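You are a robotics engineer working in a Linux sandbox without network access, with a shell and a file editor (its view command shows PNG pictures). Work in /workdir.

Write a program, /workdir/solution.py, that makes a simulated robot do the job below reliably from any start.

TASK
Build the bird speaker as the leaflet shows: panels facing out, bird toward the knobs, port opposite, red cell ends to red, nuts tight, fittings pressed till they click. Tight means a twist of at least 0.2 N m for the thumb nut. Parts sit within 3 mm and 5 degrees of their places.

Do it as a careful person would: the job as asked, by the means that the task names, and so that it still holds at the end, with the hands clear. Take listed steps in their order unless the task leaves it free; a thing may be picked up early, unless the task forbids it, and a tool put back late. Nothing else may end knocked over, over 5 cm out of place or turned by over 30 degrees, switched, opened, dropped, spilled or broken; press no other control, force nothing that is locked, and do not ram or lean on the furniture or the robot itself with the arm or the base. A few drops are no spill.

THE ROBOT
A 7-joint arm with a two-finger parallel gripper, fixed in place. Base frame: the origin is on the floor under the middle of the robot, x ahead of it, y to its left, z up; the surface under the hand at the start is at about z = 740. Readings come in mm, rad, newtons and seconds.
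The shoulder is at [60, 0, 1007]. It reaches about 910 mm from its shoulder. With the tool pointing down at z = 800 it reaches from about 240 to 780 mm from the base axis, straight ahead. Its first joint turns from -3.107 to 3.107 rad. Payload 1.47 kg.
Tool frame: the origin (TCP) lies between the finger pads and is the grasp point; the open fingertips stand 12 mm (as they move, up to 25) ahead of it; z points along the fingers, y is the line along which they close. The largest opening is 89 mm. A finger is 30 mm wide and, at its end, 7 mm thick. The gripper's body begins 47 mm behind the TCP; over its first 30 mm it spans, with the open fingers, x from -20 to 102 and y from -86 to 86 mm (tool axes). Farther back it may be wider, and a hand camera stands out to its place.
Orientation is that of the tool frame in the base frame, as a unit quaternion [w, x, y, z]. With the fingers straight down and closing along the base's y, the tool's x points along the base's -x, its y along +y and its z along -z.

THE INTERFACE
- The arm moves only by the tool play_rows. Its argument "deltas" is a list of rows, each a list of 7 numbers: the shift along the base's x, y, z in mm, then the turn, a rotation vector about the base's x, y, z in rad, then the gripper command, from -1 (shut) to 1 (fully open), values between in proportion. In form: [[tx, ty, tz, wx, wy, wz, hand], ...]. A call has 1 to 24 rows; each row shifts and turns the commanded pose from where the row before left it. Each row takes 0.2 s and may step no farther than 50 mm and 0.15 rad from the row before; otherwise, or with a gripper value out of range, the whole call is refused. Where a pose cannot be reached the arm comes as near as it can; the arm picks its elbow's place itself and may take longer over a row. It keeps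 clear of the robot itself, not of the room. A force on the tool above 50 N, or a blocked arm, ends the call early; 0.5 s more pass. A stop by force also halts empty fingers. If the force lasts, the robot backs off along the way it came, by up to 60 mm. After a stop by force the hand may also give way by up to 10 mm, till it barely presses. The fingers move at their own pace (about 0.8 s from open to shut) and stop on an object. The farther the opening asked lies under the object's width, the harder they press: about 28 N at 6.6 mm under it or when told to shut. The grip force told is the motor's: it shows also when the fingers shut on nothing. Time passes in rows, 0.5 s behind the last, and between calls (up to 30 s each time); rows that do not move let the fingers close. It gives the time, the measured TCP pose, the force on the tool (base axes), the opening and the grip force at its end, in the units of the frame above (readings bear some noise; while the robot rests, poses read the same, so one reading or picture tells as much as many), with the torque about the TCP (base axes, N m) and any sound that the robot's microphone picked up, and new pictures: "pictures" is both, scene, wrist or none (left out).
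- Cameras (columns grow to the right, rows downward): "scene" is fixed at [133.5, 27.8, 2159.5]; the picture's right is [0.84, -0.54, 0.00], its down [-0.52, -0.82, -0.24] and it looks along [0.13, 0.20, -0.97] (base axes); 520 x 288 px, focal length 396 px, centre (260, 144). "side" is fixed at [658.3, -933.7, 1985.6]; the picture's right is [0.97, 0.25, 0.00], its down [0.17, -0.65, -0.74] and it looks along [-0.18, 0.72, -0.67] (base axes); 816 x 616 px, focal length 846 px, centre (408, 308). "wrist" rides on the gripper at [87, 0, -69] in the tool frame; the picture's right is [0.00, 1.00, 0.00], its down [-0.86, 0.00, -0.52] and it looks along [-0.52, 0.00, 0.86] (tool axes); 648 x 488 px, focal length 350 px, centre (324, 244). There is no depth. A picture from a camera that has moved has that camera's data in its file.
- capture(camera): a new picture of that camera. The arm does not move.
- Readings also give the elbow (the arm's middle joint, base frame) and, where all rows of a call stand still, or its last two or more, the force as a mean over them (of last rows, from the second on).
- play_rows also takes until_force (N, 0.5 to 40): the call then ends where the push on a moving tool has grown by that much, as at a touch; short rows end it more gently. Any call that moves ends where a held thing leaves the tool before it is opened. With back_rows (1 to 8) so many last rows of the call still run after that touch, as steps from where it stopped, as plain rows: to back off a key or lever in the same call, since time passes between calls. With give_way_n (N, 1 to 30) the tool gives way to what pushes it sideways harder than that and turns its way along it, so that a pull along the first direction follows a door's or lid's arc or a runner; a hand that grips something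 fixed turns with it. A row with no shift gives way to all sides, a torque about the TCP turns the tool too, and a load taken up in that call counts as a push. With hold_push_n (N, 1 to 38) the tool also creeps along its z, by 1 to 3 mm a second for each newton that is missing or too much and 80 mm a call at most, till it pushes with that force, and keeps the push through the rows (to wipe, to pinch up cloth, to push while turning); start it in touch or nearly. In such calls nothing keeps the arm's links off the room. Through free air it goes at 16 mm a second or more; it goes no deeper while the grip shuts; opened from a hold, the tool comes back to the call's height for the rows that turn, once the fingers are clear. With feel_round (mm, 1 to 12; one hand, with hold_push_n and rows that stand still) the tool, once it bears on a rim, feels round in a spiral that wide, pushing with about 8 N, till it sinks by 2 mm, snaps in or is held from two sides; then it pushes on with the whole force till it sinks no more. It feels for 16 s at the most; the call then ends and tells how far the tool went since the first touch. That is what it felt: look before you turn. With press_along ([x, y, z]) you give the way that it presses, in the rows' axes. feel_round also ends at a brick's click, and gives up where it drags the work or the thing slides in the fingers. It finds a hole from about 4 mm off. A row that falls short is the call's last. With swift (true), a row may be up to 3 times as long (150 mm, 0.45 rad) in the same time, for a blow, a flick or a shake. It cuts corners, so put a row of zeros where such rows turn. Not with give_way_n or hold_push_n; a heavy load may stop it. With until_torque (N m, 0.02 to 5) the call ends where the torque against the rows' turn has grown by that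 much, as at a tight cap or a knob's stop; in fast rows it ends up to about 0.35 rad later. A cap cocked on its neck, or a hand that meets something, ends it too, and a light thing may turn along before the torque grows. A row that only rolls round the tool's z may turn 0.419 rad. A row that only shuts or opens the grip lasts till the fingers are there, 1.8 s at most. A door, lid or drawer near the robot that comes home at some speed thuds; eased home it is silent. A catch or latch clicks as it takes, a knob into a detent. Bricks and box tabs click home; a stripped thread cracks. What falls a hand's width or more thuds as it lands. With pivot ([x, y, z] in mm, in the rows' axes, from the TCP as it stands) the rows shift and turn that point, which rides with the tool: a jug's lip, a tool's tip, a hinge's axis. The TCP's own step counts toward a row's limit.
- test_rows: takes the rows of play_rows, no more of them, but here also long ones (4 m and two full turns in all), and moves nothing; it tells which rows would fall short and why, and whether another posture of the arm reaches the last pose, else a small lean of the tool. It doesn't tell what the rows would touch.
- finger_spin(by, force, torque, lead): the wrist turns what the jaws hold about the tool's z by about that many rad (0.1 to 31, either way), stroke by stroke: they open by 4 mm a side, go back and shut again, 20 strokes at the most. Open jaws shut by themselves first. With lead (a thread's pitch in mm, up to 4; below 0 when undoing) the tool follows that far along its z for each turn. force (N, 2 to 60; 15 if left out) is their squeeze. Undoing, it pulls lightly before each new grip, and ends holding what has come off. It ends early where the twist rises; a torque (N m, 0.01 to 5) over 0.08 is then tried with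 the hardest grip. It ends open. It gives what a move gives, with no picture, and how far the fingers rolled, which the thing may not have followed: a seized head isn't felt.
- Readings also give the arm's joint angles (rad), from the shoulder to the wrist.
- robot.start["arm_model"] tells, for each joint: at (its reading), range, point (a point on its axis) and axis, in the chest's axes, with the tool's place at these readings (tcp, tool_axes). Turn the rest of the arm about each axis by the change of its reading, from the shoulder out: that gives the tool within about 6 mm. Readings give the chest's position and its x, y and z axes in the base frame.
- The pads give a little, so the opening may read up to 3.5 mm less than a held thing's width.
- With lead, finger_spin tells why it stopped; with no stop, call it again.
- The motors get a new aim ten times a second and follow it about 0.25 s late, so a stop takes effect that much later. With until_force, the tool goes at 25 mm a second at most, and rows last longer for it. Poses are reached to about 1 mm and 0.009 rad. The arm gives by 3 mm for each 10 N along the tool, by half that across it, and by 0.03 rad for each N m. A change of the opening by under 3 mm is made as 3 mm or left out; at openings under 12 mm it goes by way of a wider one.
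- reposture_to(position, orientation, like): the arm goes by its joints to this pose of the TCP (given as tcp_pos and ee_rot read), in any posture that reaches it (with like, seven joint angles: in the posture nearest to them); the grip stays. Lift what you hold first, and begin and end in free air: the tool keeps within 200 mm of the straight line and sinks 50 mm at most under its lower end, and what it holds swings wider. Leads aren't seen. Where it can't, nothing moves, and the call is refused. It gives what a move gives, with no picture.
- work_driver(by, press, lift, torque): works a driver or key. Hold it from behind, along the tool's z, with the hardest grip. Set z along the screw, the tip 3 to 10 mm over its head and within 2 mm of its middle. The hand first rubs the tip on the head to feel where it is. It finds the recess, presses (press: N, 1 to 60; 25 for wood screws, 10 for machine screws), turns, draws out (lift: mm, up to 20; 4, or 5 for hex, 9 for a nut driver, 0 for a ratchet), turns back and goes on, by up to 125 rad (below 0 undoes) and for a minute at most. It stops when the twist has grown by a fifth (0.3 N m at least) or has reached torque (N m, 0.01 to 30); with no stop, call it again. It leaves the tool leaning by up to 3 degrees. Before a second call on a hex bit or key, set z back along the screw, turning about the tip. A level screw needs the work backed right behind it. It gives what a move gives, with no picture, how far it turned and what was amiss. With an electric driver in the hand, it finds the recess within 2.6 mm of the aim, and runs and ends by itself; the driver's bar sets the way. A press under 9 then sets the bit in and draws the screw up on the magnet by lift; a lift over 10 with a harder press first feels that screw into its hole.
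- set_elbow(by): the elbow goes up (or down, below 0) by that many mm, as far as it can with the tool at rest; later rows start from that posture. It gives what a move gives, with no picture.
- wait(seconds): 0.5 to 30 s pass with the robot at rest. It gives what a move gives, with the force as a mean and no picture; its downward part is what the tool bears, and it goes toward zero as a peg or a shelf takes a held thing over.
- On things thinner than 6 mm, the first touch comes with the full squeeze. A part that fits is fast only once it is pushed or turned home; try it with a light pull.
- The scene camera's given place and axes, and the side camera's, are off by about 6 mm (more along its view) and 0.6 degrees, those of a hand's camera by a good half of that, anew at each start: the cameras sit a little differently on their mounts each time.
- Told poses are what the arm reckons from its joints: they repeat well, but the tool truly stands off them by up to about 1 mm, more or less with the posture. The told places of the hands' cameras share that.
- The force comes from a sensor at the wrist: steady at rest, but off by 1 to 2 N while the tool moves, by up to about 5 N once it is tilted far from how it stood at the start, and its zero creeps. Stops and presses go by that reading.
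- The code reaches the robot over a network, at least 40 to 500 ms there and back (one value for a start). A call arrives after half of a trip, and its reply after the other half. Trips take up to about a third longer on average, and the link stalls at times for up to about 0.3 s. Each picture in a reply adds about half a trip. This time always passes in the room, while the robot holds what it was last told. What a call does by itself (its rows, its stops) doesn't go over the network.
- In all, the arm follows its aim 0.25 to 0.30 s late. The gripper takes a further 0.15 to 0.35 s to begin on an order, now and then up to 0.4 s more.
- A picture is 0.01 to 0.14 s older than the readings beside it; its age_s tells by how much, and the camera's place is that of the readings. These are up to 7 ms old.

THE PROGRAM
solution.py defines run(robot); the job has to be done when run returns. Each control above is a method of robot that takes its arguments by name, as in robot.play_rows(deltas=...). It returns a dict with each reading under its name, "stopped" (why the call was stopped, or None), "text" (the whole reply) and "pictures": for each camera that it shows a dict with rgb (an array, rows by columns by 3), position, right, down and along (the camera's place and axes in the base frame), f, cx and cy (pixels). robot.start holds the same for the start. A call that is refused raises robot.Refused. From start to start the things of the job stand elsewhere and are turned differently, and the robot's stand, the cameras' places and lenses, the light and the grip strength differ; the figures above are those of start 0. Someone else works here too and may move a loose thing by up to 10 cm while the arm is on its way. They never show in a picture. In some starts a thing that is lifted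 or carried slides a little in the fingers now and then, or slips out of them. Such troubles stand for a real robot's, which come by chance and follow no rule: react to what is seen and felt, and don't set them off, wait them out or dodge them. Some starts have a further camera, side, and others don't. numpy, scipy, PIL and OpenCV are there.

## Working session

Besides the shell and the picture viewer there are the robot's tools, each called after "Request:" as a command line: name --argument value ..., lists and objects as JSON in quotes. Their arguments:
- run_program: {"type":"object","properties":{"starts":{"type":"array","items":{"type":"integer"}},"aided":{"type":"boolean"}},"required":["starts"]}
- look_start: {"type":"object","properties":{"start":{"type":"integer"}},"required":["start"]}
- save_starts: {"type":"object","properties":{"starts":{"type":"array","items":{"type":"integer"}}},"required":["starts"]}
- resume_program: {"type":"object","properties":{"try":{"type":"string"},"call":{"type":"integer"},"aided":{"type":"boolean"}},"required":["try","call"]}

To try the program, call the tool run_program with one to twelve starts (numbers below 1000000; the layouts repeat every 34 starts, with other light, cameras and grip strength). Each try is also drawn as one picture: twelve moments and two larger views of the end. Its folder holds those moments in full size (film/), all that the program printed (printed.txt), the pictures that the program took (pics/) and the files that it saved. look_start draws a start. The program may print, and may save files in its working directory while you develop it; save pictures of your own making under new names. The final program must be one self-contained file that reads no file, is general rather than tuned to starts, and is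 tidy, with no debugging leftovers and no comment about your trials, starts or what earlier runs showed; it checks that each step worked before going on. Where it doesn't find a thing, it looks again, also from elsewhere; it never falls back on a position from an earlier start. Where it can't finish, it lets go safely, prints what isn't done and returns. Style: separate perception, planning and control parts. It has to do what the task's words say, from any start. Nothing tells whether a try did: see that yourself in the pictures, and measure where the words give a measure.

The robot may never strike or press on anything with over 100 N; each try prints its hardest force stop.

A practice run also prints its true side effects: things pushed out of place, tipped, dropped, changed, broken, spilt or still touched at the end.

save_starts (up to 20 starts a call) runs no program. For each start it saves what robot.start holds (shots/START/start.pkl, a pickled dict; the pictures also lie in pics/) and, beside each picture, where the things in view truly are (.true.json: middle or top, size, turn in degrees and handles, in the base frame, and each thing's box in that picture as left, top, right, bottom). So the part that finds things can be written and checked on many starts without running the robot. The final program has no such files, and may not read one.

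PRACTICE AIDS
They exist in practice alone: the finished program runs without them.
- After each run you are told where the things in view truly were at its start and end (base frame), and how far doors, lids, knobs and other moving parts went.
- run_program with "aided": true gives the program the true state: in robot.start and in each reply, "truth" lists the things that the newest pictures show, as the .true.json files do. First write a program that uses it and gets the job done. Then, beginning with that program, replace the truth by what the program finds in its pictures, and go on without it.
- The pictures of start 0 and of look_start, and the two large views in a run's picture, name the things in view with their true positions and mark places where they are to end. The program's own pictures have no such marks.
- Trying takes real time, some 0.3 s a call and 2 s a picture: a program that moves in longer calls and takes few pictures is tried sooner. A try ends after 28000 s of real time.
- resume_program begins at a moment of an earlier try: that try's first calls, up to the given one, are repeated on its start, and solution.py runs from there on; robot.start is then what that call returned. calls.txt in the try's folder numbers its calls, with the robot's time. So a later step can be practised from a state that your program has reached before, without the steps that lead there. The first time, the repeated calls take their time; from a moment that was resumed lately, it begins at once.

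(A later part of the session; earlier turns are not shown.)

```bash
cd /workdir && cat src/b_parts.py
```

```text
# =============================================================================
# The kit and the hand: shapes, colours, grips and places
# =============================================================================

SIGNS = ((-1, -1), (1, -1), (1, 1), (-1, 1))
ROD, ROD_TOP = 56.0, 139.0
DECK, POCKET, BOX_TOP = 24.0, 19.0, 129.0   # heights above the bench
TRAY_FLOOR, SLOT_DEPTH = 6.0, 8.0
SLOTS = [flat(x, y, TRAY_FLOOR) for y in (15, 100) for x in (-60, 60)]          # the panels', in their tray's frame
PERCHES = [flat(x, -21, TRAY_FLOOR + 4, np.pi) for x in (-60, 0, 60)]           # a panel's foot as it lies on the posts' pegs
SLOT_LEAN = 0.14                            # so far a panel can lean in its slot
PINCH_REACH = 14.0                          # a fingertip so near a panel's edge pinches it without sliding off
THREAD, THREAD_PITCH = 5.5, 1.0             # a nut takes hold so far above its seat
ALONG_X = pose(turn=(0, np.pi / 2, 0))      # lays a cylinder's axis along x
DOWNWARD = pose(turn=(np.pi, 0, 0))
CAMERA = pose((86.8, 0, -69.8), (0, -0.5437, 0)) @ flat(0, 0, 0, np.pi / 2)
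FULL_OPENING = 88.8
WRIST = 247.0                               # so far behind the TCP the wrist stands out to one side

# Colours against the bench's wood, as spans of log red, log red/green and log green/blue.
COLOURS = {
    "wood": [((-0.3, 0.15), (-0.04, 0.04), (-0.06, 0.08))],
    "walnut": [((-0.75, -0.05), (0.05, 0.22), (-0.22, -0.02))],
    "dark": [((-1.6, -0.35), (-0.01, 0.18), (-0.34, -0.1))],
    "yellow": [((-0.35, 0.45), (-0.08, 0.06), (0.17, 0.6))],
    "brass": [((-0.6, 0.45), (-0.14, 0.12), (0.22, 0.8)), ((0.3, 0.8), (-0.28, -0.16), (-0.35, 0.5))],
    "orange": [((-0.35, 0.35), (0.13, 0.28), (-0.04, 0.22))],
    "red": [((-0.8, 0.4), (0.32, 1.2), (-0.45, 0.0))],
    "blue": [((-1.6, -0.1), (-1.0, -0.38), (-0.95, -0.5))],
    "green": [((-1.8, -0.2), (-0.8, -0.24), (-0.22, 0.2))],
    "black": [((-2.5, -0.5), (-0.3, -0.08), (-0.5, -0.2))],
    "pale": [((0.12, 0.6), (-0.17, -0.06), (-0.22, -0.07))],
    "sunlit": [((0.12, 0.6), (-0.17, -0.06), (-0.22, -0.07)), ((0.15, 0.7), (-0.26, -0.12), (-0.34, -0.1))],
    "white": [((-0.1, 0.7), (-0.32, -0.14), (-0.4, -0.18))],
}


def finger_length(opening):
    """How far the fingertips stand ahead of the TCP."""
    return np.sqrt(55.0 ** 2 - (opening / 2 - 9) ** 2) - 30


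def add_fingers(shape, opening):
    tip = finger_length(opening)
    for side in (-1, 1):
        shape.hull([(x, side * (opening / 2 + share * (7.5 + 0.45 * back)), tip - back) for x in np.linspace(-15.5, 15.5, 5)
                    for share in (0, 1) for back in (0, 3, 6, 10, 15, 22, 30, 40, 52)])
        shape.block((-15.5, 15.5), sorted((side * opening / 2, side * (opening / 2 + 42))), (tip - 85, tip - 52))
    return shape


@functools.cache
def finger_shape(opening):
    return add_fingers(Shape(), opening)


def fingertip_edges(opening):
    """The outlines that the fingertips show to the hand's camera."""
    shape, tip = Shape(1.5), finger_length(opening)
    for side in (-1, 1):
        pad, back = side * (opening / 2 + 0.2), side * (opening / 2 + 7.45)
        shape.line((-10, pad, tip - 1.2), (10, pad, tip - 1.2)).line((-14.6, pad, tip - 24), (-14.6, pad, tip - 5))
        shape.line((15.45, back, tip - 13), (15.45, back, tip - 3))
    return shape.points, shape.tangents


@functools.cache
def hand_shape(opening):
    return (add_fingers(Shape(), opening).block((-22, 22), (-52, 52), (-77, -47))
            .block((-29, 29), (-52, 52), (-105, -77)).block((-52, -25), (-18, 18), (-130, -85))
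            .block((68, 106), (-16, 16), (-100, -47)).block((29, 95), (-16, 16), (-170, -100))
            .cylinder((0, 0), 39, (-150, -105), rims=(), sides=False)
            .cylinder((0, 0), 48, (-290, -150), rims=(), sides=False)
            .hull([(radius * np.cos(angle), radius * np.sin(angle), rise - WRIST) for angle in spaced(10)
                   for radius, rise in ((100, 50), (130, 15), (130, -15), (100, -50))]))


@dataclass(eq=False)
class Grip:
    tool: np.ndarray    # the tool's pose in the part's frame
    width: float
    room: float         # how much wider the fingers come
    cost: float
    tip: float = 0.0    # as they shut, the fingers tip the part by so much about its foot
    light: bool = False         # on a low relief, which a hard grip would squeeze out
    makeshift: bool = False     # the part may hang askew, or a finger may bear on its relief

    def holds(self, opening, slack):
        return -1.3 < opening - self.width < (8 if self.makeshift else slack)

    @property
    def coming(self):
        return self.width + self.room + 170 * abs(self.tip)

    @property
    def going(self):
        return self.width + 0.65 * self.room

    def likeness(self, other):
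        """How far the fingers come to the same places as in another grip, 0 to 1."""
        _, closing, pointing = np.sum(self.tool[:3, :3] * other.tool[:3, :3], axis=0)
        return np.exp(-(distance(self.tool, other.tool) / 10) ** 2 - (2 - abs(closing) - pointing) / 0.08)

    def tipped(self, frame):
        return frame @ pose(turn=self.tip * np.cross(self.tool[:3, 1], Z))

    def taking(self, frame):
        """The tool's pose as it takes a part that stands at this pose."""
        return self.tipped(frame) @ self.tool


def pinch(point, bite, width, room, yaws, tilts=(0.0,), floor=-np.inf, aside=0.0, cost=0.0):
    """Grips from above about a point that lies bite behind the fingertips, which stay over the floor.

    They tilt about the line along which the fingers close. With aside the point
    lies that far from the pads' middle, toward their lower corner."""
    grips = []
    for yaw, tilt in itertools.product(yaws, tilts):
        height = max(point[2], floor + bite * np.cos(tilt) + (15.5 - aside) * abs(np.sin(tilt)))
        back = pose((aside * np.sign(tilt), 0, bite - finger_length(width)))
        tool = flat(*point[:2], height, yaw) @ DOWNWARD @ pose(turn=tilt * Y) @ back
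        grips.append(Grip(tool, width, room, cost + 3 * abs(tilt)))
    return grips


def tipping(grips, *angles):
    return [replace(grip, tip=tip, cost=grip.cost + 12 * abs(tip)) for grip in grips for tip in both_ways(*angles)]


def thumb(top, yaws, tilts=(0.0,), shifts=(0.0,)):
    """Ways to press on a part's top with the shut fingers, shifted along their edge."""
    return [Grip(grip.tool @ pose(shift * X), 0.0, 0.0, 4 * grip.cost + 0.03 * abs(shift))
            for grip in pinch((0, 0, top), 0, 0, 0, yaws, tilts) for shift in shifts]


def spaced(count):
    return np.arange(count) * 2 * np.pi / count


def both_ways(*sizes):
    return (0.0, *sizes, *np.negative(sizes))


def patch(x, y, z, count=24):
    """Points strewn evenly through a box."""
    share = np.outer(np.arange(count) + 0.5, (0.8192, 0.6710, 0.5497)) % 1
    low, high = np.array([x, y, z], float).T
    return low + share * (high - low)


def band(inner, outer, z, count=24):
    """Points strewn evenly over a flat ring."""
    angle, radius = np.arange(count) * 2.4, np.sqrt(np.linspace(inner ** 2, outer ** 2, count))
    return np.c_[radius * np.cos(angle), radius * np.sin(angle), np.full(count, z)]


def about(axis, *angles):
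    return [pose(turn=angle * axis) for angle in angles]


def tilts_about(axis, least, most):
    return about(axis, *np.arange(least, most + 0.1, np.pi / 8))


def all_round(point, width, yaws, bites, asides=both_ways(4, 8, 11)):
    """Grips on a point from all round the line along which the fingers close."""
    return [Grip(flat(*point, yaw) @ DOWNWARD @ pose(turn=pitch * Y) @ pose((aside, 0, bite - finger_length(width))),
                 width, 14, 0.5 * (bites[0] - bite) + 0.1 * abs(aside))
            for yaw, pitch, bite, aside in itertools.product(yaws, spaced(48), bites, asides)]


def spun(frame, angle):
    """A panel's pose, turned in its own plane."""
    return frame @ pose((0, 0, 47.1), angle * Y) @ pose((0, 0, -47.1))


def relief_grips(width, yaws, middle=47.1, cost=0.0):
    """Grips on the relief of a panel that lies on its back, with the fingertips on its face."""
    lying = pose(turn=-np.pi / 2 * X)
    return [replace(grip, tool=inverse(lying) @ grip.tool, light=True)
            for grip in pinch(carry(lying, (0, -4, middle)), 0, width, 10, yaws, cost=cost)]


@dataclass(eq=False)
class Prise:
    """A grip on an edge of a flat part that lies. The fingers come at a slant, one under the edge and one
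    on the face; as they raise the edge, the part swings into line with them. Where there is no room for
    that, they come steeply, and the hand leans over as it draws the upper fingertip toward the edge."""
    edge: np.ndarray    # in the part's frame: on the edge's lower corner, y off the upper face, z outward
    yaw: float          # 0 or a half turn of the hand
    bite: float         # how far the lower finger reaches past the corner
    reach: float        # how far from the edge the upper fingertip lands
    thickness: float
    length: float       # from this edge to the opposite one
    room: float         # between each finger and the part, as they come
    quarter: int = 0    # the quarter turns from the part's top to this edge
    rock: float = 0.0   # the upper finger rocks a panel on its relief by so much, which raises the edge

    @property
    def cost(self):
        aside = self.edge[:3, 0] @ (self.edge[:3, 3] - self.length / 2 * Z)
        return 0.2 * (9 - self.bite) ** 1.7 + 0.03 * abs(aside) + 0.02 * self.reach + 15 * self.rock

    @property
    def steep(self):
        return self.reach > PINCH_REACH

    @property
    def grip(self):
        return Grip(self.hand(self.edge, 0.0)[0], self.thickness, 14, 0.0, makeshift=True)

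    def slant(self, reach):
        return np.arccos(self.bite / np.hypot(reach, self.thickness)) - np.arctan2(self.thickness, reach)

    def hand(self, edge, slant, over=0.0, under=0.0):
        """The tool's pose and opening on an edge, with so much room over and under it."""
        opening = self.bite * np.tan(slant) + self.thickness / np.cos(slant) + over + under
        centre = pose((0, under - opening / 2, self.bite - finger_length(opening)), self.yaw * Z)
        return edge @ pose(turn=-slant * X) @ DOWNWARD @ centre, opening

    def raised(self, frame, angle):
        """The edge's pose with the part swung up by the angle."""
        rocked = frame @ self.edge @ pose((0, -4, -65), -self.rock * X) @ pose((0, 4, 65))
        return rocked @ pose(-self.length * Z, -angle * X) @ pose((self.length - 3 * angle) * Z)

    def arrival(self, frame):
        return self.hand(self.raised(frame, 0), self.slant(self.reach), over=0.0 if self.steep else self.room, under=self.room)

    def lean(self, frame):
        reaches = np.linspace(self.reach, PINCH_REACH, int(max(self.reach - PINCH_REACH, 0) / 4) + 1) if self.steep else []
        return [self.hand(self.raised(frame, 0.002 * (self.reach - reach)), self.slant(reach)) for reach in reaches]

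    def swing(self, frame):
        reach = min(self.reach, PINCH_REACH)
        slant, start = self.slant(reach), 0.002 * (self.reach - reach)
        return [self.hand(self.raised(frame, start + angle), slant - angle) for angle in slant * np.linspace(0.2, 1, 5)]


def panel_prises(face_up):
    bites = [(bite, reach, 0.0) for bite in (9, 7, 5, 3.5, 2) for reach in (bite, 10, 14, 30, 45, 62)]
    bites = [entry for entry in bites if entry[1] <= PINCH_REACH] if face_up else bites + [(7, 84, 0.14), (5, 84, 0.14)]
    return [Prise(spun(flat(0, 0, 0, np.pi * face_up), quarter * np.pi / 2) @ pose((aside, -4, 94.2 + 1.15 * (quarter % 2))),
                  yaw, bite, reach, thickness=8, length=94.2, room=4, quarter=quarter, rock=rock)
            for quarter, yaw, aside, (bite, reach, rock) in itertools.product(range(4), spaced(2), both_ways(15, 30), bites)]


def card_prises(face_up):
    return [Prise(flat(0, 0, 0, np.pi * face_up) @ pose((aside, -0.8, 51)), yaw, bite, reach, thickness=1.6, length=51, room=2)
            for yaw, aside, (bite, reach) in itertools.product(spaced(2), both_ways(8), ((7, 11), (5, 10), (3.5, 8)))]


@dataclass(eq=False)
class Fall:
    """What it takes to find a part that has fallen, and to set it upright again."""
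    middle: tuple
    paint: list         # colours that it shows from any side
    turns: list         # the ways in which it may lie
    rests: list         # those in which it lies on a level floor, other than upright
    releases: list      # those in which it may be let go, the best first
    grips: list = field(default_factory=list)
    mark: tuple = None  # two sets of points on one of its ends, and how far their colours differ at least
    prises: tuple = ((), ())    # as it lies on its face, and on its back


@dataclass(eq=False)
class Kind:
    name: str
    shape: Shape
    paint: list                     # pairs of a colour and points that show it
    symmetry: int                   # it looks the same this often in a turn about its z; 0 if round
    grips: list = field(default_factory=list)
    presses: list = field(default_factory=list)
    stands: float = TRAY_FLOOR      # its height above the bench in the tray
    leans: tuple = (0.0, 0.0)       # how far it may lean there, about its x and y
    guises: int = 1                 # so many turns about its z are told apart by edges, not by colour
    telltale: Shape = None          # the edges that tell them apart
    snug: float = 0.0               # the push that it takes to enter its seat
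    fall: Fall = None

    @property
    def radius(self):
        return norm(self.shape.skin[:, :2]).max()

    def lying(self, turn, floor):
        """Its pose when it is turned so and lies on a floor, with its middle over the origin."""
        frame = turn @ pose(np.negative(self.fall.middle))
        return shifted(frame, (floor - carry(frame, self.shape.skin)[:, 2].min()) * Z)


def plinth_kind():
    shape = Shape(3).block((-77, 77), (-123, 77), (6, POCKET))
    shape.rectangle((-77, 77), (-124, 77), DECK).rectangle((-70.3, 70.3), (-122.4, -78), DECK + 0.35)
    near, far = ROD - 13.55, ROD + 13.55
    for x, y in (((-77, 77), (-124, -far)), ((-77, 77), (far, 77)), ((-77, 77), (-near, near)),
                 ((-near, near), (-far, far)), ((-77, -far), (-far, far)), ((far, 77), (-far, far))):
        shape.block(x, y, (6, DECK))
    for a, b in SIGNS:
        rod = (a * ROD, b * ROD)
        shape.cylinder(rod, 2.7, (POCKET, 127.6), rims=(0,)).cylinder(rod, 3.0, (127.6, ROD_TOP - 1), rims=(0,))
        shape.ring((*rod, ROD_TOP), 2.2)
        shape.rectangle((a * near, a * far), (b * near, b * far), DECK)
    shape.box((-25.2, 25.2), (-37.2, -26.8), (DECK, 32)).rectangle((-20.4, 20.4), (-33.05, -30.95), 32)
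    for y in (-1, 30):
        bed = ((-37.4, 37.4), (y - 13, y + 13))
        shape.block(*bed, (DECK, 25.6)).rectangle(*bed, 25.6)
        for a in (-1, 1):
            shape.box(sorted((a * 33.3, a * 37)), (y - 8.8, y + 8.8), (25.6, 41.8))
        for a, b in SIGNS:
            shape.box(sorted((a * 22.2, a * 27.9)), sorted((y + b * 9.7, y + b * 12.4)), (25.6, 35.8))
    for x in (-40, 40):
        shape.cylinder((x, -100), 6, (DECK, 25.8), sides=False).cylinder((x, -100), 2.7, (25.8, 37.6))
    deck = np.vstack([patch((-72, 72), (48, 74), (DECK, DECK)), patch((-72, 72), (-74, -42), (DECK, DECK))])
    paint = [("yellow", patch((-67, 67), (-119, -81), (DECK, DECK), 60)), ("walnut", deck)]
    return Kind("plinth", shape, paint, 1, pinch((0, -32, 30), 3.5, 10.4, 8, spaced(2), both_ways(0.2), floor=26), stands=0.0)


def leaflet_kind():
    lean = pose(turn=(-0.51, 0, 0))
    shape = Shape(8).block((-210, 210), (0, 4), (0, 297), lean)
    shape.hull([(x, y, z) for x in (-210, 210) for y, z in ((5, 0), (150, 0), (150, 255))])     # its stand
    corners = carry(lean, [(-210, 0, 297), (-210, 0, 0), (210, 0, 0), (210, 0, 297)])
    for a, b in zip(corners, np.roll(corners, -1, axis=0)):
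        shape.line(a, b)
    margin = np.vstack([patch((-205, 205), (0, 0), (6, 16), 40), *(patch((a * 195, a * 203), (0, 0), (6, 150)) for a in (-1, 1))])
    wood = np.vstack([patch((-205, 205), (-20, -8), (0, 0), 40), *(patch((a * 222, a * 235), (0, 15), (0, 0), 10) for a in (-1, 1))])
    return Kind("leaflet", shape, [("white", carry(lean, margin)), ("wood", wood)], symmetry=1, stands=0.0, leans=(0.05, 0.0))


def slot_shape(length, gap, depth):
    shape = Shape(2)
    for a in (-1, 1):
        shape.box((-length / 2, length / 2), sorted((a * gap / 2, a * (gap / 2 + 6))), (0, depth), foot=True)
    return shape


def tray_kinds():
    case, fittings = Shape(4), Shape(4)
    for shape in (case, fittings):
        shape.rectangle((-130, 130), (-145, 145), 13).rectangle((-125, 125), (-140, 140), 13)
        for a in (-1, 1):
            shape.block(sorted((a * 125, a * 130)), (-145, 145), (0, 13)).block((-130, 130), sorted((a * 140, a * 145)), (0, 13))
    for slot in SLOTS:
        case.add(slot_shape(80, 8.6, SLOT_DEPTH), slot)
    for x in (-90, -30, 30, 90):
        case.cylinder((x, -92), 2.5, (TRAY_FLOOR, 18), rims=(0, 1))
    for x in (-80, 10):
        fittings.box((x - 4, x + 4), (0, 110), (TRAY_FLOOR, 16), foot=True)
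    for x, y in itertools.product((-19.7, 30.3), (-86, -66.5, -52, -32.5)):
        fittings.block((x - 3, x + 3), (y - 1.5, y + 1.5), (TRAY_FLOOR, 11))
    fittings.add(slot_shape(52, 2.2, 12), flat(-78, -52, TRAY_FLOOR))
    return Kind("case tray", case, [], 1, stands=0.0), Kind("fittings tray", fittings, [], 1, stands=0.0)


def cell_kind():
    shape = Shape(2).cylinder((0, 0), 9, (-32.5, 31), ALONG_X, rims=(0, 1)).ring((0, 0, 19.2), 9.02, ALONG_X)
    paint = [("blue", patch((-29, 16), (-5, 5), (6, 7.5))), ("red", patch((22, 29), (-5, 5), (6, 7.5), 10))]
    grips = [grip for x in both_ways(3) for bite in (6, 3.5)
             for grip in pinch((x, 0, 0), bite, 18, 5, spaced(2), cost=0.5 * (6 - bite))]
    inside = [("blue", patch((-29, 16), (-4, 4), (-4, 4))), ("red", patch((23, 28), (-4, 4), (-4, 4), 10))]
    anyhow = all_round((0, 0, 0), 18, spaced(2), (9, 6, 3)) + all_round((0, 0, 0), 64.3, np.pi / 2 + spaced(2), (6, 3))
    anyhow += [replace(grip, cost=grip.cost + 2) for x in (-22, 22) for grip in all_round((x, 0, 0), 18, spaced(2), (6, 3), both_ways(8))]
    anyhow += [replace(grip, room=6, cost=grip.cost + 1.5) for grip in anyhow]
    fall = Fall((0, 0, 0), inside, tilts_about(Y, -np.pi / 2, np.pi / 2), [], about(Y, 0), anyhow)
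    return Kind("cell", shape, paint, 1, grips, thumb(9, spaced(4), shifts=both_ways(6)), stands=15.0, leans=(0.0, 0.04), fall=fall)


def card_kind():
    shape = Shape(2).box((-30, 30), (-0.78, 0.78), (7.7, 51), foot=True).box((-14.3, 14.3), (-10.8, -0.78), (14.7, 35))
    shape.block((-20, 20), (-0.78, 0.78), (0, 7.7))
    for y in (-0.78, 0.78):
        shape.line((-20, y, 7.7), (-20, y, 0)).line((-20, y, 0), (20, y, 0)).line((20, y, 0), (20, y, 7.7))
    for x in (-22, 22):
        shape.cylinder((x, 24.3), 4, (0.78, 10), pose(turn=(np.pi / 2, 0, 0)))
    green = np.vstack([patch((-28, 28), (0, 0), (40, 49)), patch((-28, 28), (0, 0), (12, 49))])
    fall = Fall((0, 0, 27), [("green", green)], tilts_about(X, -np.pi / 2, np.pi / 2), about(X, -np.pi / 2, np.pi / 2),
                about(X, np.pi / 2, np.pi / 4), all_round((0, 0, 30), 60, np.pi / 2 + spaced(2), (6, 3, 0.5)),
                prises=(card_prises(False), card_prises(True)))
    return Kind("amplifier card", shape, [("green", green)], 1, pinch((0, 0, 46), 8, 1.6, 20, spaced(2)),
                thumb(51, np.pi / 4 + spaced(4)), leans=(0.05, 0.02), guises=2, telltale=shape, snug=12.0, fall=fall)


def post_kind():
    side, groove, depth = 13.0, 4.5, 6.8
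    corners = [(-side, -side), (side, -side), (side, -groove), (depth, -groove), (depth, groove), (side, groove),
               (side, side), (groove, side), (groove, depth), (-groove, depth), (-groove, side), (-side, side)]
    shape = Shape(2.5).outline(corners, 100).ring((0, 0, 100), 3.45).outline(corners, 0)
    for corner in corners:
        shape.line((*corner, 0), (*corner, 100))
    for x, y in (((-side, depth), (-side, depth)), ((depth, side), (-side, -groove)),
                 ((-side, -groove), (depth, side)), ((groove, side), (groove, side))):
        shape.block(x, y, (0, 100))
    grips = tipping(pinch((0, 0, 86), 9, 26, 12, spaced(4), both_ways(0.25, 0.5, 0.75, 1.0)), 0.06, 0.12)
    paint = np.vstack([patch((-11, 11), (-11, 11), (100, 100)), patch((-11, 11), (-11, 11), (5, 95))])
    top = Shape(1.0).outline(corners, 100).block((-side, depth), (-side, depth), (0, 100))
    fall = Fall((0, 0, 50), [("dark", patch((-8, 8), (-8, 8), (4, 96), 48))], tilts_about(Y, 0, np.pi / 2), about(Y, np.pi / 2),
                about(Y, 0, np.pi, np.pi / 2), all_round((0, 0, 50), 26, spaced(4), (9, 6, 3), both_ways(5)))
    return Kind("post", shape, [("dark", paint)], 1, grips, leans=(0.01, 0.01), guises=4, telltale=top, fall=fall)


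def panel_kind():
    shape, ends = Shape(4).box((-48.25, 48.25), (-4, 4), (0, 94.2), foot=True), Shape(0.7)
    for x, z in itertools.product((-48.25, 48.25), (0, 94.2)):
        ends.line((x, -4, z), (x, 4, z))
    shape.add(ends, np.eye(4)).block((-36, 36), (-9, -4), (12, 82))
    grips = pinch((0, 0, 89), 5, 8, 14, spaced(2))
    for x, yaw in itertools.product((-1, 1), spaced(2)):
        outward = -x * np.cos(yaw)
        grips += pinch((0, 0, 92), 3, 8, 14, [yaw], [outward * 0.45])
        for reach, tilt in ((0, 0.25), (30, 0.25), (38, 0.5), (40, 0.75), (41, 1.0)):
            grips += pinch((x * reach, 0, 88), 6, 8, 14, [yaw], [outward * tilt], cost=0.02 * reach)
    fall = Fall((0, 0, 47.1), [("sunlit", patch((-45, 45), (0, 0), (3, 91), 60))], tilts_about(X, -np.pi / 2, 0),
                about(X, -np.pi / 2, np.pi / 2), about(X, -np.pi / 4, -np.pi / 2), prises=(panel_prises(False), panel_prises(True)))
    return Kind("panel", shape, [("pale", patch((-46, 46), (-2.5, 2.5), (94.2, 94.2), 40))], 1,
                tipping(grips, 0.06, 0.12, 0.18, 0.24, 0.3), leans=(0.06, 0.0), fall=fall)


def board_kind():
    shape = Shape(3).rectangle((-69, 69), (-69, 69), 10).rectangle((-69, 69), (-69, 69), 0)
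    for radius in (23.1, 31.1, 32.9):
        shape.ring((0, 0, 10), radius)
    grips = []
    for (a, b), yaw in zip(SIGNS, spaced(4)):
        shape.ring((a * ROD, b * ROD, 10), 3.5).line((a * 69, b * 69, 0), (a * 69, b * 69, 10))
        shape.block((-69, 69), (17.6, 69), (0, 10), flat(0, 0, 0, yaw))
        grips += pinch(carry(flat(0, 0, 0, yaw), (0, 43.3, 5)), 9, 51.4, 10, yaw + spaced(2))
    paint = np.vstack([band(36, 64, 10, 40), *(patch((a * 62, a * 66), (b * 62, b * 66), (10, 10), 5) for a, b in SIGNS)])
    fall = Fall((0, 0, 5), [("orange", paint)], tilts_about(X, 0, np.pi / 4), [], about(X, 0), grips)
    return Kind("top board", shape, [("orange", paint)], 4, grips, stands=16.0, fall=fall)


def round_fall(height, width, paint, mark=None):
    return Fall((0, 0, height), paint, tilts_about(Y, 0, np.pi), about(Y, np.pi / 2, np.pi), about(Y, 0, 0.3, np.pi / 2, np.pi),
                all_round((0, 0, height), width, spaced(2), (6, 4, 2, 0.5)), mark)


def bore_mark():
    return band(0, 1.8, -0.3, 8), band(4.4, 6, -0.3, 16), 0.3


def nut_kind():
    shape = Shape(2).cylinder((0, 0), 12.7, (3.5, 13.5), rims=(0, 1)).cylinder((0, 0), 7, (0, 3.5), rims=(0,), sides=False)
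    return Kind("thumb nut", shape, [("brass", band(0, 10.5, 13.5))], 0, pinch((0, 0, 9.5), 7, 25.4, 8, spaced(24)), snug=5.0,
                fall=round_fall(8.5, 25.4, [("brass", band(5, 10.5, 8.5))], bore_mark()))


def speaker_kind():
    shape = Shape(2).cylinder((0, 0), 26.5, (28, 36), rims=(0, 1)).ring((0, 0, 36), 19.5)
    shape.cylinder((0, 0), 16.4, (0, 12), rims=(0, 1)).cylinder((0, 0), 15, (12, 28), rims=(), sides=False)
    grips = pinch((0, 0, 32), 2.5, 53, 10, spaced(24), both_ways(0.15, 0.3, 0.45, 0.6), floor=29, aside=8)
    inside = np.vstack([band(0, 13, 5), band(23, 25, 32)])
    fall = round_fall(32, 53, [("black", inside)])
    fall.grips += [grip for grip in all_round((0, 0, 6), 33.6, spaced(2), (6, 4, 2))     # on its magnet
                   if carry(grip.tool, finger_shape(34).skin)[:, 2].max() < 17]
    return Kind("loudspeaker", shape, [("black", band(21.5, 25, 36, 40))], 0, grips, fall=fall)


def grille_kind():
    shape = Shape(2).cylinder((0, 0), 30, (0, 12.8), rims=(0, 1)).ring((0, 0, 13.3), 25.2)
    bars, gaps = (np.vstack([band(radius + shift, radius + shift, 13.1) for radius in (10, 15, 20)]) for shift in (0, 2.5))
    return Kind("grille", shape, [("brass", band(26.5, 29, 13.3, 40))], 0,
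                pinch((0, 0, 8), 5, 60, 10, spaced(24), both_ways(0.15, 0.3, 0.45), floor=2), thumb(13.3, spaced(24), both_ways(0.05)),
                fall=round_fall(6.4, 60, [("brass", band(27, 29, 6.4, 40))], (bars, gaps, 0.07)))


def knob_kind():
    shape = Shape(2).cylinder((0, 0), 12, (0, 15.3), rims=(0, 1)).ring((0, 0, 17), 10.3)
    grips = [grip for bite in (9, 5) for grip in
             pinch((0, 0, 14), bite, 24, 10, spaced(24), both_ways(0.08, 0.16, 0.3), floor=2.5, cost=0.3 * (9 - bite))]
    return Kind("knob", shape, [("red", band(0, 10, 16))], 0, grips, thumb(17, spaced(24), both_ways(0.06, 0.15), both_ways(7)),
                fall=round_fall(8.3, 24, [("red", band(4, 9, 8.3))], bore_mark()))


PLINTH, LEAFLET = plinth_kind(), leaflet_kind()
CASE_TRAY, FITTINGS_TRAY = tray_kinds()
CELL, CARD, POST, PANEL, BOARD = cell_kind(), card_kind(), post_kind(), panel_kind(), board_kind()
NUT, SPEAKER, GRILLE, KNOB = nut_kind(), speaker_kind(), grille_kind(), knob_kind()
FITTINGS, CASE = (BOARD, CELL, SPEAKER, GRILLE, NUT, KNOB, CARD), (PANEL, POST)
PARTS = FITTINGS + CASE
RELIEF_GRIPS = {"port": relief_grips(36.7, spaced(24)), "bird": relief_grips(65.5, spaced(2), middle=45),
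                "rosette": relief_grips(62.8, spaced(8) + np.pi / 8) + relief_grips(68, spaced(8), cost=1.0)}
HOLDER_END = patch((34, 36.5), (-7, 7), (5.8, 5.8))     # the wall at a seated cell's red end


@dataclass(eq=False)
class Step:
    name: str
    kind: Kind
    seat: np.ndarray    # the part's pose in the plinth's frame
    mouth: float        # how far above the seat it meets what guides it
    face: str = ""
    catch: float = 0.0  # from this height over the seat it has to be pressed or screwed home


def leaflet_steps():
    corners = [(a * ROD, b * ROD) for a, b in SIGNS]

    def panel(face, yaw):
        return Step(face + " panel", PANEL, flat(0, 0, 0, yaw) @ flat(0, -ROD, DECK), POCKET + 100 - DECK, face)

    return [*(Step("cell", CELL, flat(0, y, 36.0), 15.0, catch=8.0) for y in (30, -1)),
            Step("amplifier card", CARD, flat(0, -32, 24.3), 7.7, catch=5.5),
            *(Step("post", POST, flat(*corner, POCKET, yaw), ROD_TOP - POCKET) for corner, yaw in zip(corners, spaced(4))),
            panel("port", np.pi), panel("bird", 0), panel("rosette", np.pi / 2), panel("rosette", -np.pi / 2),
            Step("top board", BOARD, flat(0, 0, BOX_TOP - 10), ROD_TOP - BOX_TOP + 10),
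            *(Step("thumb nut", NUT, flat(*corner, BOX_TOP), ROD_TOP - BOX_TOP, catch=THREAD + 1.5) for corner in corners),
            Step("loudspeaker", SPEAKER, flat(0, 0, BOX_TOP - 28.5), 28.5),
            Step("grille", GRILLE, flat(0, 0, BOX_TOP), 8.0, catch=6.0),
            *(Step("knob", KNOB, flat(x, -100, 25.8), 11.8, catch=10.0) for x in (-40, 40))]
```

```bash
cd /workdir && grep -n -E "prise|plan |laid|SETBACK|DROPPED|drag|grip " runs/058_start147/log.txt | awk -F: '{print $2 $3}' | cut -c1-170 | awk '/DROPPED panel/{f=1} f' | head -70; echo ------; grep -n -E "prise|plan |laid|SETBACK|DROPPED|drag|grip " runs/058_start153/log.txt | awk -F: '{print $2 $3}' | cut -c1-170 | head -110
```

```text
282 DROPPED panel bird 43.36
282 SETBACK dropped None
291 prise 5.56 (0, 7, 84, 0.14)
306 grip 0.00 20.60 [ 0.4 -0.4 -0.2] [0.0 0.0 0.0 | 0 -0 0]
307 SETBACK the fingers missed the panel [ 79.13 687.33 757.75]
315 prise 8.00 None
315 prise 4.94 (1, 7, 84, 0.14)
331 grip 0.00 22.30 [-0.1  0.2  0.6] [0.0 0.0 0.0 | 0 -0 -0]
332 SETBACK the fingers missed the panel [ 89.42 700.22 758.1 ]
342 prise 8.00 None
342 prise 9.16 (0, 7, 84, 0.14)
359 grip 14.00 20.90 [ 1.6 -1.2 -0.9] [0.0 0.0 0.0 | -0 0 -0]
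361 SETBACK the panel lies oddly in the hand None
368 SETBACK the panel lies oddly in the hand None
376 laid [-0.3 6.1 -6.1 | -3 1 -4] [-0.3  0.1 -0.6]
387 prise 8.00 None
387 plan 2.08 0.00 0.00 1.57
394 grip 65.60 17.80 [-0.3  0.2  0.4] [0.0 0.0 0.0 | -0 0 0]
399 laid [-0.2 -7.2 0.5 | -2 2 -3] [0.  0.2 1.1]
410 prise 8.00 None
410 plan 0.10 0.00 0.00 1.57
417 grip 65.60 17.90 [0.8 0.7 2.1] [0.0 0.0 0.0 | 0 0 0]
418 SETBACK the panel has left the fingers None
429 prise 8.00 None
429 plan 0.15 0.00 0.00 1.57
436 grip 65.60 17.50 [-0.4  0.6  0.3] [-0.0 0.0 0.0 | -0 0 -0]
440 laid [-0.2 -7.3 1.0 | -2 5 -1] [0.2 0.1 0.7]
450 prise 8.00 None
450 plan 0.12 0.00 0.00 1.57
457 grip 65.60 17.30 [ 0.8  0.3 -0.2] [0.0 -0.0 0.0 | 0 0 0]
461 laid [0.8 -7.3 0.9 | -11 1 0] [ 0.3 -0.8  1.3]
471 prise 8.00 None
471 plan 0.11 0.00 0.00 1.57
478 grip 65.60 18.00 [ 0.1 -0.5  0.6] [-0.0 0.0 -0.0 | -0 -0 0]
482 laid [0.7 -7.1 0.1 | -3 -0 -2] [0.2 0.7 1. ]
492 prise 8.00 None
492 plan 0.12 0.00 0.00 1.57
499 grip 65.60 18.20 [-0.4 -0.2  0.2] [-0.0 0.0 0.0 | -0 -0 0]
503 laid [0.3 -6.7 1.7 | -7 6 -0] [-0.5  0.   1.3]
515 prise 8.00 None
515 plan 0.16 0.00 0.00 1.57
523 grip 65.60 17.60 [ 0.  -0.4  0.3] [0.0 0.0 0.0 | -0 -0 0]
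525 SETBACK the arm was stopped stopped in row 19
534 prise 8.00 None
534 plan 2.09 0.00 0.00 1.57
541 grip 65.60 17.50 [ 0.5  0.1 -0.2] [0.0 0.0 0.0 | -0 -0 0]
545 laid [-0.2 -7.0 0.8 | -10 6 -6] [ 0.4 -0.4  1.5]
555 prise 8.00 None
555 plan 0.13 0.00 0.00 1.57
562 grip 65.60 17.70 [-0.1  0.   0.2] [0.0 0.0 0.0 | -0 0 0]
566 laid [-0.0 -7.6 0.5 | -4 3 -5] [0.4 0.2 1.1]
578 prise 8.00 None
578 plan 0.12 0.00 0.00 1.57
585 grip 65.60 18.00 [ 0.3 -0.7  0. ] [0.0 -0.0 0.0 | -0 -0 0]
590 laid [0.8 -7.5 0.5 | -5 -3 2] [-0.4  0.2  1.1]
600 prise 8.00 None
600 plan 0.12 0.00 0.00 1.57
607 grip 65.60 16.10 [-0.5 -0.1 -0.2] [0.0 0.0 0.0 | 0 0 0]
611 laid [0.5 -7.5 0.5 | -6 6 -4] [-0.3  0.1  1. ]
621 prise 8.00 None
621 plan 0.12 0.00 0.00 1.57
628 grip 65.60 18.40 [-0.1 -1.1  1.6] [0.0 0.0 0.0 | -0 -0 -0]
632 laid [-0.2 -6.8 0.7 | -5 4 -1] [-0.1  0.1  0.7]
642 prise 8.00 None
642 plan 0.12 0.00 0.00 1.57
649 grip 65.60 18.00 [ 0.2  0.2 -0.1] [0.0 0.0 0.0 | 0 0 -0]
653 laid [0.0 -7.4 1.2 | -1 -3 -3] [-0.1 -0.2  1.6]
663 prise 8.00 None
663 plan 0.12 0.00 0.00 1.57
670 grip 65.60 17.70 [ 0.4  0.  -0.1] [0.0 0.0 -0.0 | -0 -0 -0]
------
19 plan 3.87 0.00 0.00 0.00
24 grip 18.00 28.00 [-0.1 -0.5  0.2] [-0.2 0.3 0.3 | -0 2 0]
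38 plan 8.30 1.25 0.00 0.00
43 grip 18.00 27.70 [ 0.3  0.4 -0.1] [0.5 -0.1 -0.6 | 4 -2 4]
60 plan 0.47 0.00 0.00 0.00
65 grip 1.70 23.80 [-0.4 -0.4  0. ] [-0.0 0.4 -0.4 | 3 5 -3]
69 DROPPED amplifier card  40.89
69 SETBACK dropped None
79 prise 6.08 (0, 5, 10, 0.0)
85 grip 0.00 22.20 [ 0.1  0.1 -0.1] [-0.0 -0.0 0.0 | -0 -0 -0]
86 SETBACK the fingers missed the amplifier card [355.46 253.6  746.36]
96 prise 8.00 None
96 plan 5.75 0.80 0.00 1.70
102 grip 59.80 28.00 [-1.  -0.8  2.8] [0.3 -0.4 -0.8 | 1 1 3]
107 laid [0.3 0.7 0.3 | -1 0 -1] [-0.5  0.   0.3]
117 prise 8.00 None
117 plan 9.13 2.60 0.00 0.92
124 grip 59.80 27.50 [0.1 0.  0.1] [-0.3 0.3 -0.1 | 1 1 1]
128 laid [0.2 -5.4 -0.3 | 2 1 1] [-0.2  0.   0.8]
139 prise 8.00 None
139 plan 6.83 1.90 0.00 1.18
144 grip 59.80 27.90 [ 0.   0.  -0.2] [0.6 -0.0 -0.1 | -2 -2 1]
148 laid [0.6 -5.9 0.2 | -2 -1 2] [-0.2 -0.1  0.8]
161 prise 8.00 None
161 plan 5.97 0.40 0.00 1.18
168 grip 59.80 27.30 [-0.3 -0.3  0.1] [-0.3 -0.2 0.1 | 3 -4 -2]
172 laid [-0.0 -5.7 0.1 | -1 -1 1] [0.  0.  0.6]
182 prise 8.00 None
182 plan 8.64 2.60 0.00 0.92
191 grip 59.80 28.00 [-0.2  0.4  0. ] [0.6 0.2 0.2 | 0 -2 -3]
195 laid [0.9 -4.2 0.1 | -2 -2 0] [-0.1 -0.1  0.6]
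207 prise 8.00 None
207 plan 6.48 0.40 0.00 1.18
213 grip 59.80 27.70 [0.  0.  0.2] [0.0 -0.4 -0.3 | 0 3 -0]
217 laid [0.3 -5.4 1.0 | 1 -2 0] [ 0.  -0.1  0.6]
227 prise 8.00 None
227 plan 8.75 2.60 0.00 0.92
233 grip 59.80 28.30 [0.  0.1 0.1] [0.2 0.2 0.1 | 0 -0 1]
238 laid [0.3 -3.8 0.0 | -6 2 2] [ 0.3 -0.5  0.3]
250 prise 8.00 None
250 plan 7.39 3.15 0.00 1.18
255 grip 59.80 28.10 [0.  0.1 0.2] [-0.3 -0.0 -0.9 | 1 0 -1]
257 SETBACK the arm was stopped stopped in row 4
267 prise 8.00 None
267 plan 5.82 1.50 0.00 1.96
269 SETBACK the amplifier card is not where it was seen [398.99 514.53 751.48]
282 prise 8.00 None
282 plan 3.73 1.10 0.00 1.83
288 grip 59.80 28.00 [-0.2 -0.1 -0.2] [-0.5 -0.2 0.1 | -0 1 1]
293 laid [0.3 -0.5 -0.4 | -0 1 -1] [-0.7 -0.1  0.9]
303 prise 8.00 None
303 plan 9.74 3.85 0.00 0.92
309 grip 59.80 28.60 [ 0.3 -0.1  0. ] [0.1 0.3 -0.0 | 1 0 2]
313 laid [1.1 -5.1 0.6 | -1 2 1] [-0.1 -0.1  1.1]
325 prise 8.00 None
325 plan 6.85 1.90 0.00 1.18
330 grip 59.80 27.90 [0.2 0.  0.3] [0.4 -0.0 -0.7 | 2 -2 -2]
334 laid [-0.1 -5.6 0.6 | 4 3 -1] [-0.2 -0.3  0.8]
344 prise 8.00 None
344 plan 9.44 2.60 0.00 0.92
350 grip 59.80 27.60 [-0.5 -0.7  2.3] [-0.1 -0.3 -0.7 | 0 0 -3]
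355 laid [0.9 -4.0 0.1 | -3 -2 2] [ 0.1 -0.5  0.8]
367 prise 8.00 None
367 plan 6.69 1.90 0.00 1.18
373 grip 59.80 27.30 [0.1 0.  0.1] [0.4 -0.2 -0.3 | -8 -1 -3]
377 laid [0.0 -5.6 0.0 | 1 2 -0] [-0.2  0.   0.9]
387 prise 8.00 None
387 plan 7.92 3.85 0.00 1.57
393 grip 0.00 20.00 [-1.5 -1.8 16.1] [-2.4 1.7 -7.5 | 1 -11 0]
394 SETBACK the fingers missed the amplifier card [281.47 338.96 750.94]
406 prise 8.00 None
406 prise inf None
406 drag (np.float64(0.18060018115508436), array([  0., -14.,   0.]), array([296.16, 352.1 , 751.05]))
414 drag touch [-0.0 -0.0 0.0 | 3 -1 -2] [-0.9  0.   5.3]
415 drag end [-0.4 11.3 0.1 | 9 3 -4] [-0.8  3.9  5.9]
415 SETBACK the amplifier card could not be taken where it lay [296.04 352.11 750.94]
428 prise 8.00 None
428 prise inf None
428 drag (np.float64(0.14968862373044223), array([  0., -14.,   0.]), array([294.45, 347.15, 751.05]))
432 drag touch [-0.1 0.6 0.0 | 1 0 -0] [-0.7 -1.3  6. ]
433 drag end [-0.2 12.7 0.2 | 5 -2 -0] [-0.5  2.5  4.2]
433 SETBACK the amplifier card could not be taken where it lay [294.06 347.3  750.65]
445 prise 8.00 None
445 prise inf None
445 drag (np.float64(0.0588664324363316), array([14.,  0.,  0.]), array([291.44, 343.69, 751.12]))
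450 drag touch [0.1 0.4 1.1 | 2 -0 1] [-0.5 -0.9  4.9]
451 drag end [1.1 12.6 0.6 | 4 1 -3] [-3.2  0.8  5.4]
451 SETBACK the amplifier card could not be taken where it lay [290.96 343.76 751.06]
461 prise 8.00 None
461 prise inf None
461 drag (np.float64(0.12248452877613547), array([ -7.  , -12.12,   0.  ]), array([296.36, 346.83, 751.05]))
466 drag touch [-0.3 0.1 1.1 | -2 1 -3] [ 0.5 -0.4  5.1]
467 drag end [-9.6 -5.8 1.5 | -2 7 -3] [0.6 3.2 5.1]
467 SETBACK the amplifier card could not be taken where it lay [295.82 346.53 751.57]
480 prise 8.00 None
480 prise inf None
480 drag (np.float64(0.05892080985917164), array([14.,  0.,  0.]), array([288.96, 339.9 , 751.03]))
485 drag touch [0.1 0.4 0.5 | -5 2 -0] [-0.8  0.2  4.6]
486 drag end [0.0 14.1 0.4 | -5 2 -3] [-1.5  1.   4.6]
486 SETBACK the amplifier card could not be taken where it lay [288.76 339.78 751.26]
498 prise 8.00 None
498 prise inf None
498 drag (np.float64(0.06010722026301367), array([14.,  0.,  0.]), array([293.95, 342.62, 750.79]))
505 drag touch [0.8 0.3 1.1 | -1 -2 2] [-0.8 -0.7  5.4]
506 drag end [2.2 12.0 0.9 | 3 -1 -3] [-5.3  1.4  7.8]
506 SETBACK the amplifier card could not be taken where it lay [293.91 343.09 751.28]
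518 prise 8.00 None
518 prise inf None
518 drag (np.float64(0.004102355278930271), array([14.,  0.,  0.]), array([302.34, 344.89, 751.32]))
524 drag touch [0.6 -0.1 2.3 | -1 -1 -1] [-1.6 -2.   6.8]
```

```bash
cd /workdir && cat dev/build.py; cat dev/final.py; cat dev/t59.py; ls runs/058_start147 | head -30
```

```text
import sys,glob,pickle,base64,argparse
a=argparse.ArgumentParser(); a.add_argument('--run'); a.add_argument('--step',type=int); a.add_argument('--stop',type=int,default=99); a.add_argument('--extra'); a=a.parse_args()
s=''.join(open(f).read() for f in sorted(glob.glob('/workdir/src/[a-y]_*.py')))+open('/workdir/dev/wrap.py').read()
st=''
if a.run:
    S=[x for x in pickle.load(open(glob.glob(f'/workdir/runs/{a.run}*/states.pkl')[0],'rb')) if x['built']==a.step][0]
    st=base64.b64encode(pickle.dumps(S)).decode(); print('resume at call',S['call'])
s+=f'\nSTATE={st!r}\nSTOP={a.stop}\n'
if a.extra: s+=open(a.extra).read()
open('/workdir/solution.py','w').write(s); compile(s,'s','exec')
# builds the final solution.py: the sources without the calls to the development harness
import ast,glob,sys
HEAD=open('/workdir/dev/head.txt').read()
s=''.join(open(f).read() for f in sorted(glob.glob('/workdir/src/[a-y]_*.py')))
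s=s.replace("if scene.plinth or self.persist(self.survey):","if self.persist(self.survey):")
DEBUG={'note','show','trace','state','checkpoint'}
def debug(n):
    if isinstance(n,ast.Expr) and isinstance(n.value,ast.Call) and getattr(n.value.func,'id',None) in DEBUG: return True
    return isinstance(n,(ast.If,ast.For)) and not n.orelse and all(map(debug,n.body))
drop=set()
for n in ast.walk(ast.parse(s)):
    if debug(n): drop|=set(range(n.lineno,n.end_lineno+1))
s=HEAD+''.join(l for i,l in enumerate(s.splitlines(True),1) if i not in drop)
tree=ast.parse(s)
# unused and undefined names
import builtins
loads={n.id for n in ast.walk(tree) if isinstance(n,ast.Name) and isinstance(n.ctx,ast.Load)}
attrs={n.attr for n in ast.walk(tree) if isinstance(n,ast.Attribute) and isinstance(n.ctx,ast.Load)}
stores={n.id for n in ast.walk(tree) if isinstance(n,ast.Name) and isinstance(n.ctx,ast.Store)}|{a.arg for a in ast.walk(tree) if isinstance(a,ast.arg)}
defs={n.name for n in ast.walk(tree) if isinstance(n,(ast.FunctionDef,ast.ClassDef))}|{n.name for n in ast.walk(tree) if isinstance(n,ast.ExceptHandler) and n.name}
imps={(a.asname or a.name) for n in ast.walk(tree) if isinstance(n,(ast.Import,ast.ImportFrom)) for a in n.names}
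print('undefined',loads-stores-defs-imps-set(dir(builtins)))
print('unused',(stores|defs|imps)-loads-attrs)
print('unread attrs',{n.attr for n in ast.walk(tree) if isinstance(n,ast.Attribute) and isinstance(n.ctx,ast.Store)}-attrs)
for f in ast.walk(tree):
    if isinstance(f,ast.FunctionDef):
        L={n.id for n in ast.walk(f) if isinstance(n,ast.Name) and isinstance(n.ctx,ast.Load)}
        S={n.id for n in ast.walk(f) if isinstance(n,ast.Name) and isinstance(n.ctx,ast.Store)}|{a.arg for a in f.args.args}
        if S-L-{'_','self'}: print('  in',f.name,S-L-{'_','self'})
print('lines',s.count('\n'),'longest',max(map(len,s.splitlines())),'over 140:',sum(len(l)>140 for l in s.splitlines()))
open(sys.argv[1] if len(sys.argv)>1 else '/workdir/solution.py','w').write(s)
exec(open('/workdir/dev/core.py').read())
VERBOSE=True
R=Run('057_start5023'); S=scene_at(R,7)
S.lost[:]=[Thing(PANEL,flat(480,500,850),'port')]
part=S.retrieve([R.view(n) for n in (408,410,411,404)],PANEL,np.array([536,528,810.]),50)
print(part.frame, part.middle, part.face)
for q in range(4):
    t=time.time(); pr=plan_prise(S,part,[q],[]); print(q, pr and (pr.bite,pr.reach,pr.yaw,pr.arrival(part.frame)[0][:3,2]), round(time.time()-t,1))
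calls.txt
film
film.png
log.txt
o_0004_001_survey.jpg
o_0009_002_survey.jpg
o_0010_003_survey.jpg
o_0019_004_spot.jpg
o_0025_005_sight.jpg
o_0026_006_sight.jpg
o_0039_007_seated.jpg
o_0040_008_spot.jpg
o_0053_009_found.jpg
o_0053_012_spot.jpg
o_0053_015_spot.jpg
o_0053_018_spot.jpg
o_0053_021_spot.jpg
o_0053_024_spot.jpg
o_0053_027_spot.jpg
o_0053_030_spot.jpg
o_0053_033_spot.jpg
o_0053_036_spot.jpg
o_0054_010_found.jpg
o_0054_013_spot.jpg
o_0054_016_spot.jpg
o_0054_019_spot.jpg
o_0054_022_spot.jpg
o_0054_025_spot.jpg
o_0054_028_spot.jpg
o_0054_031_spot.jpg
```

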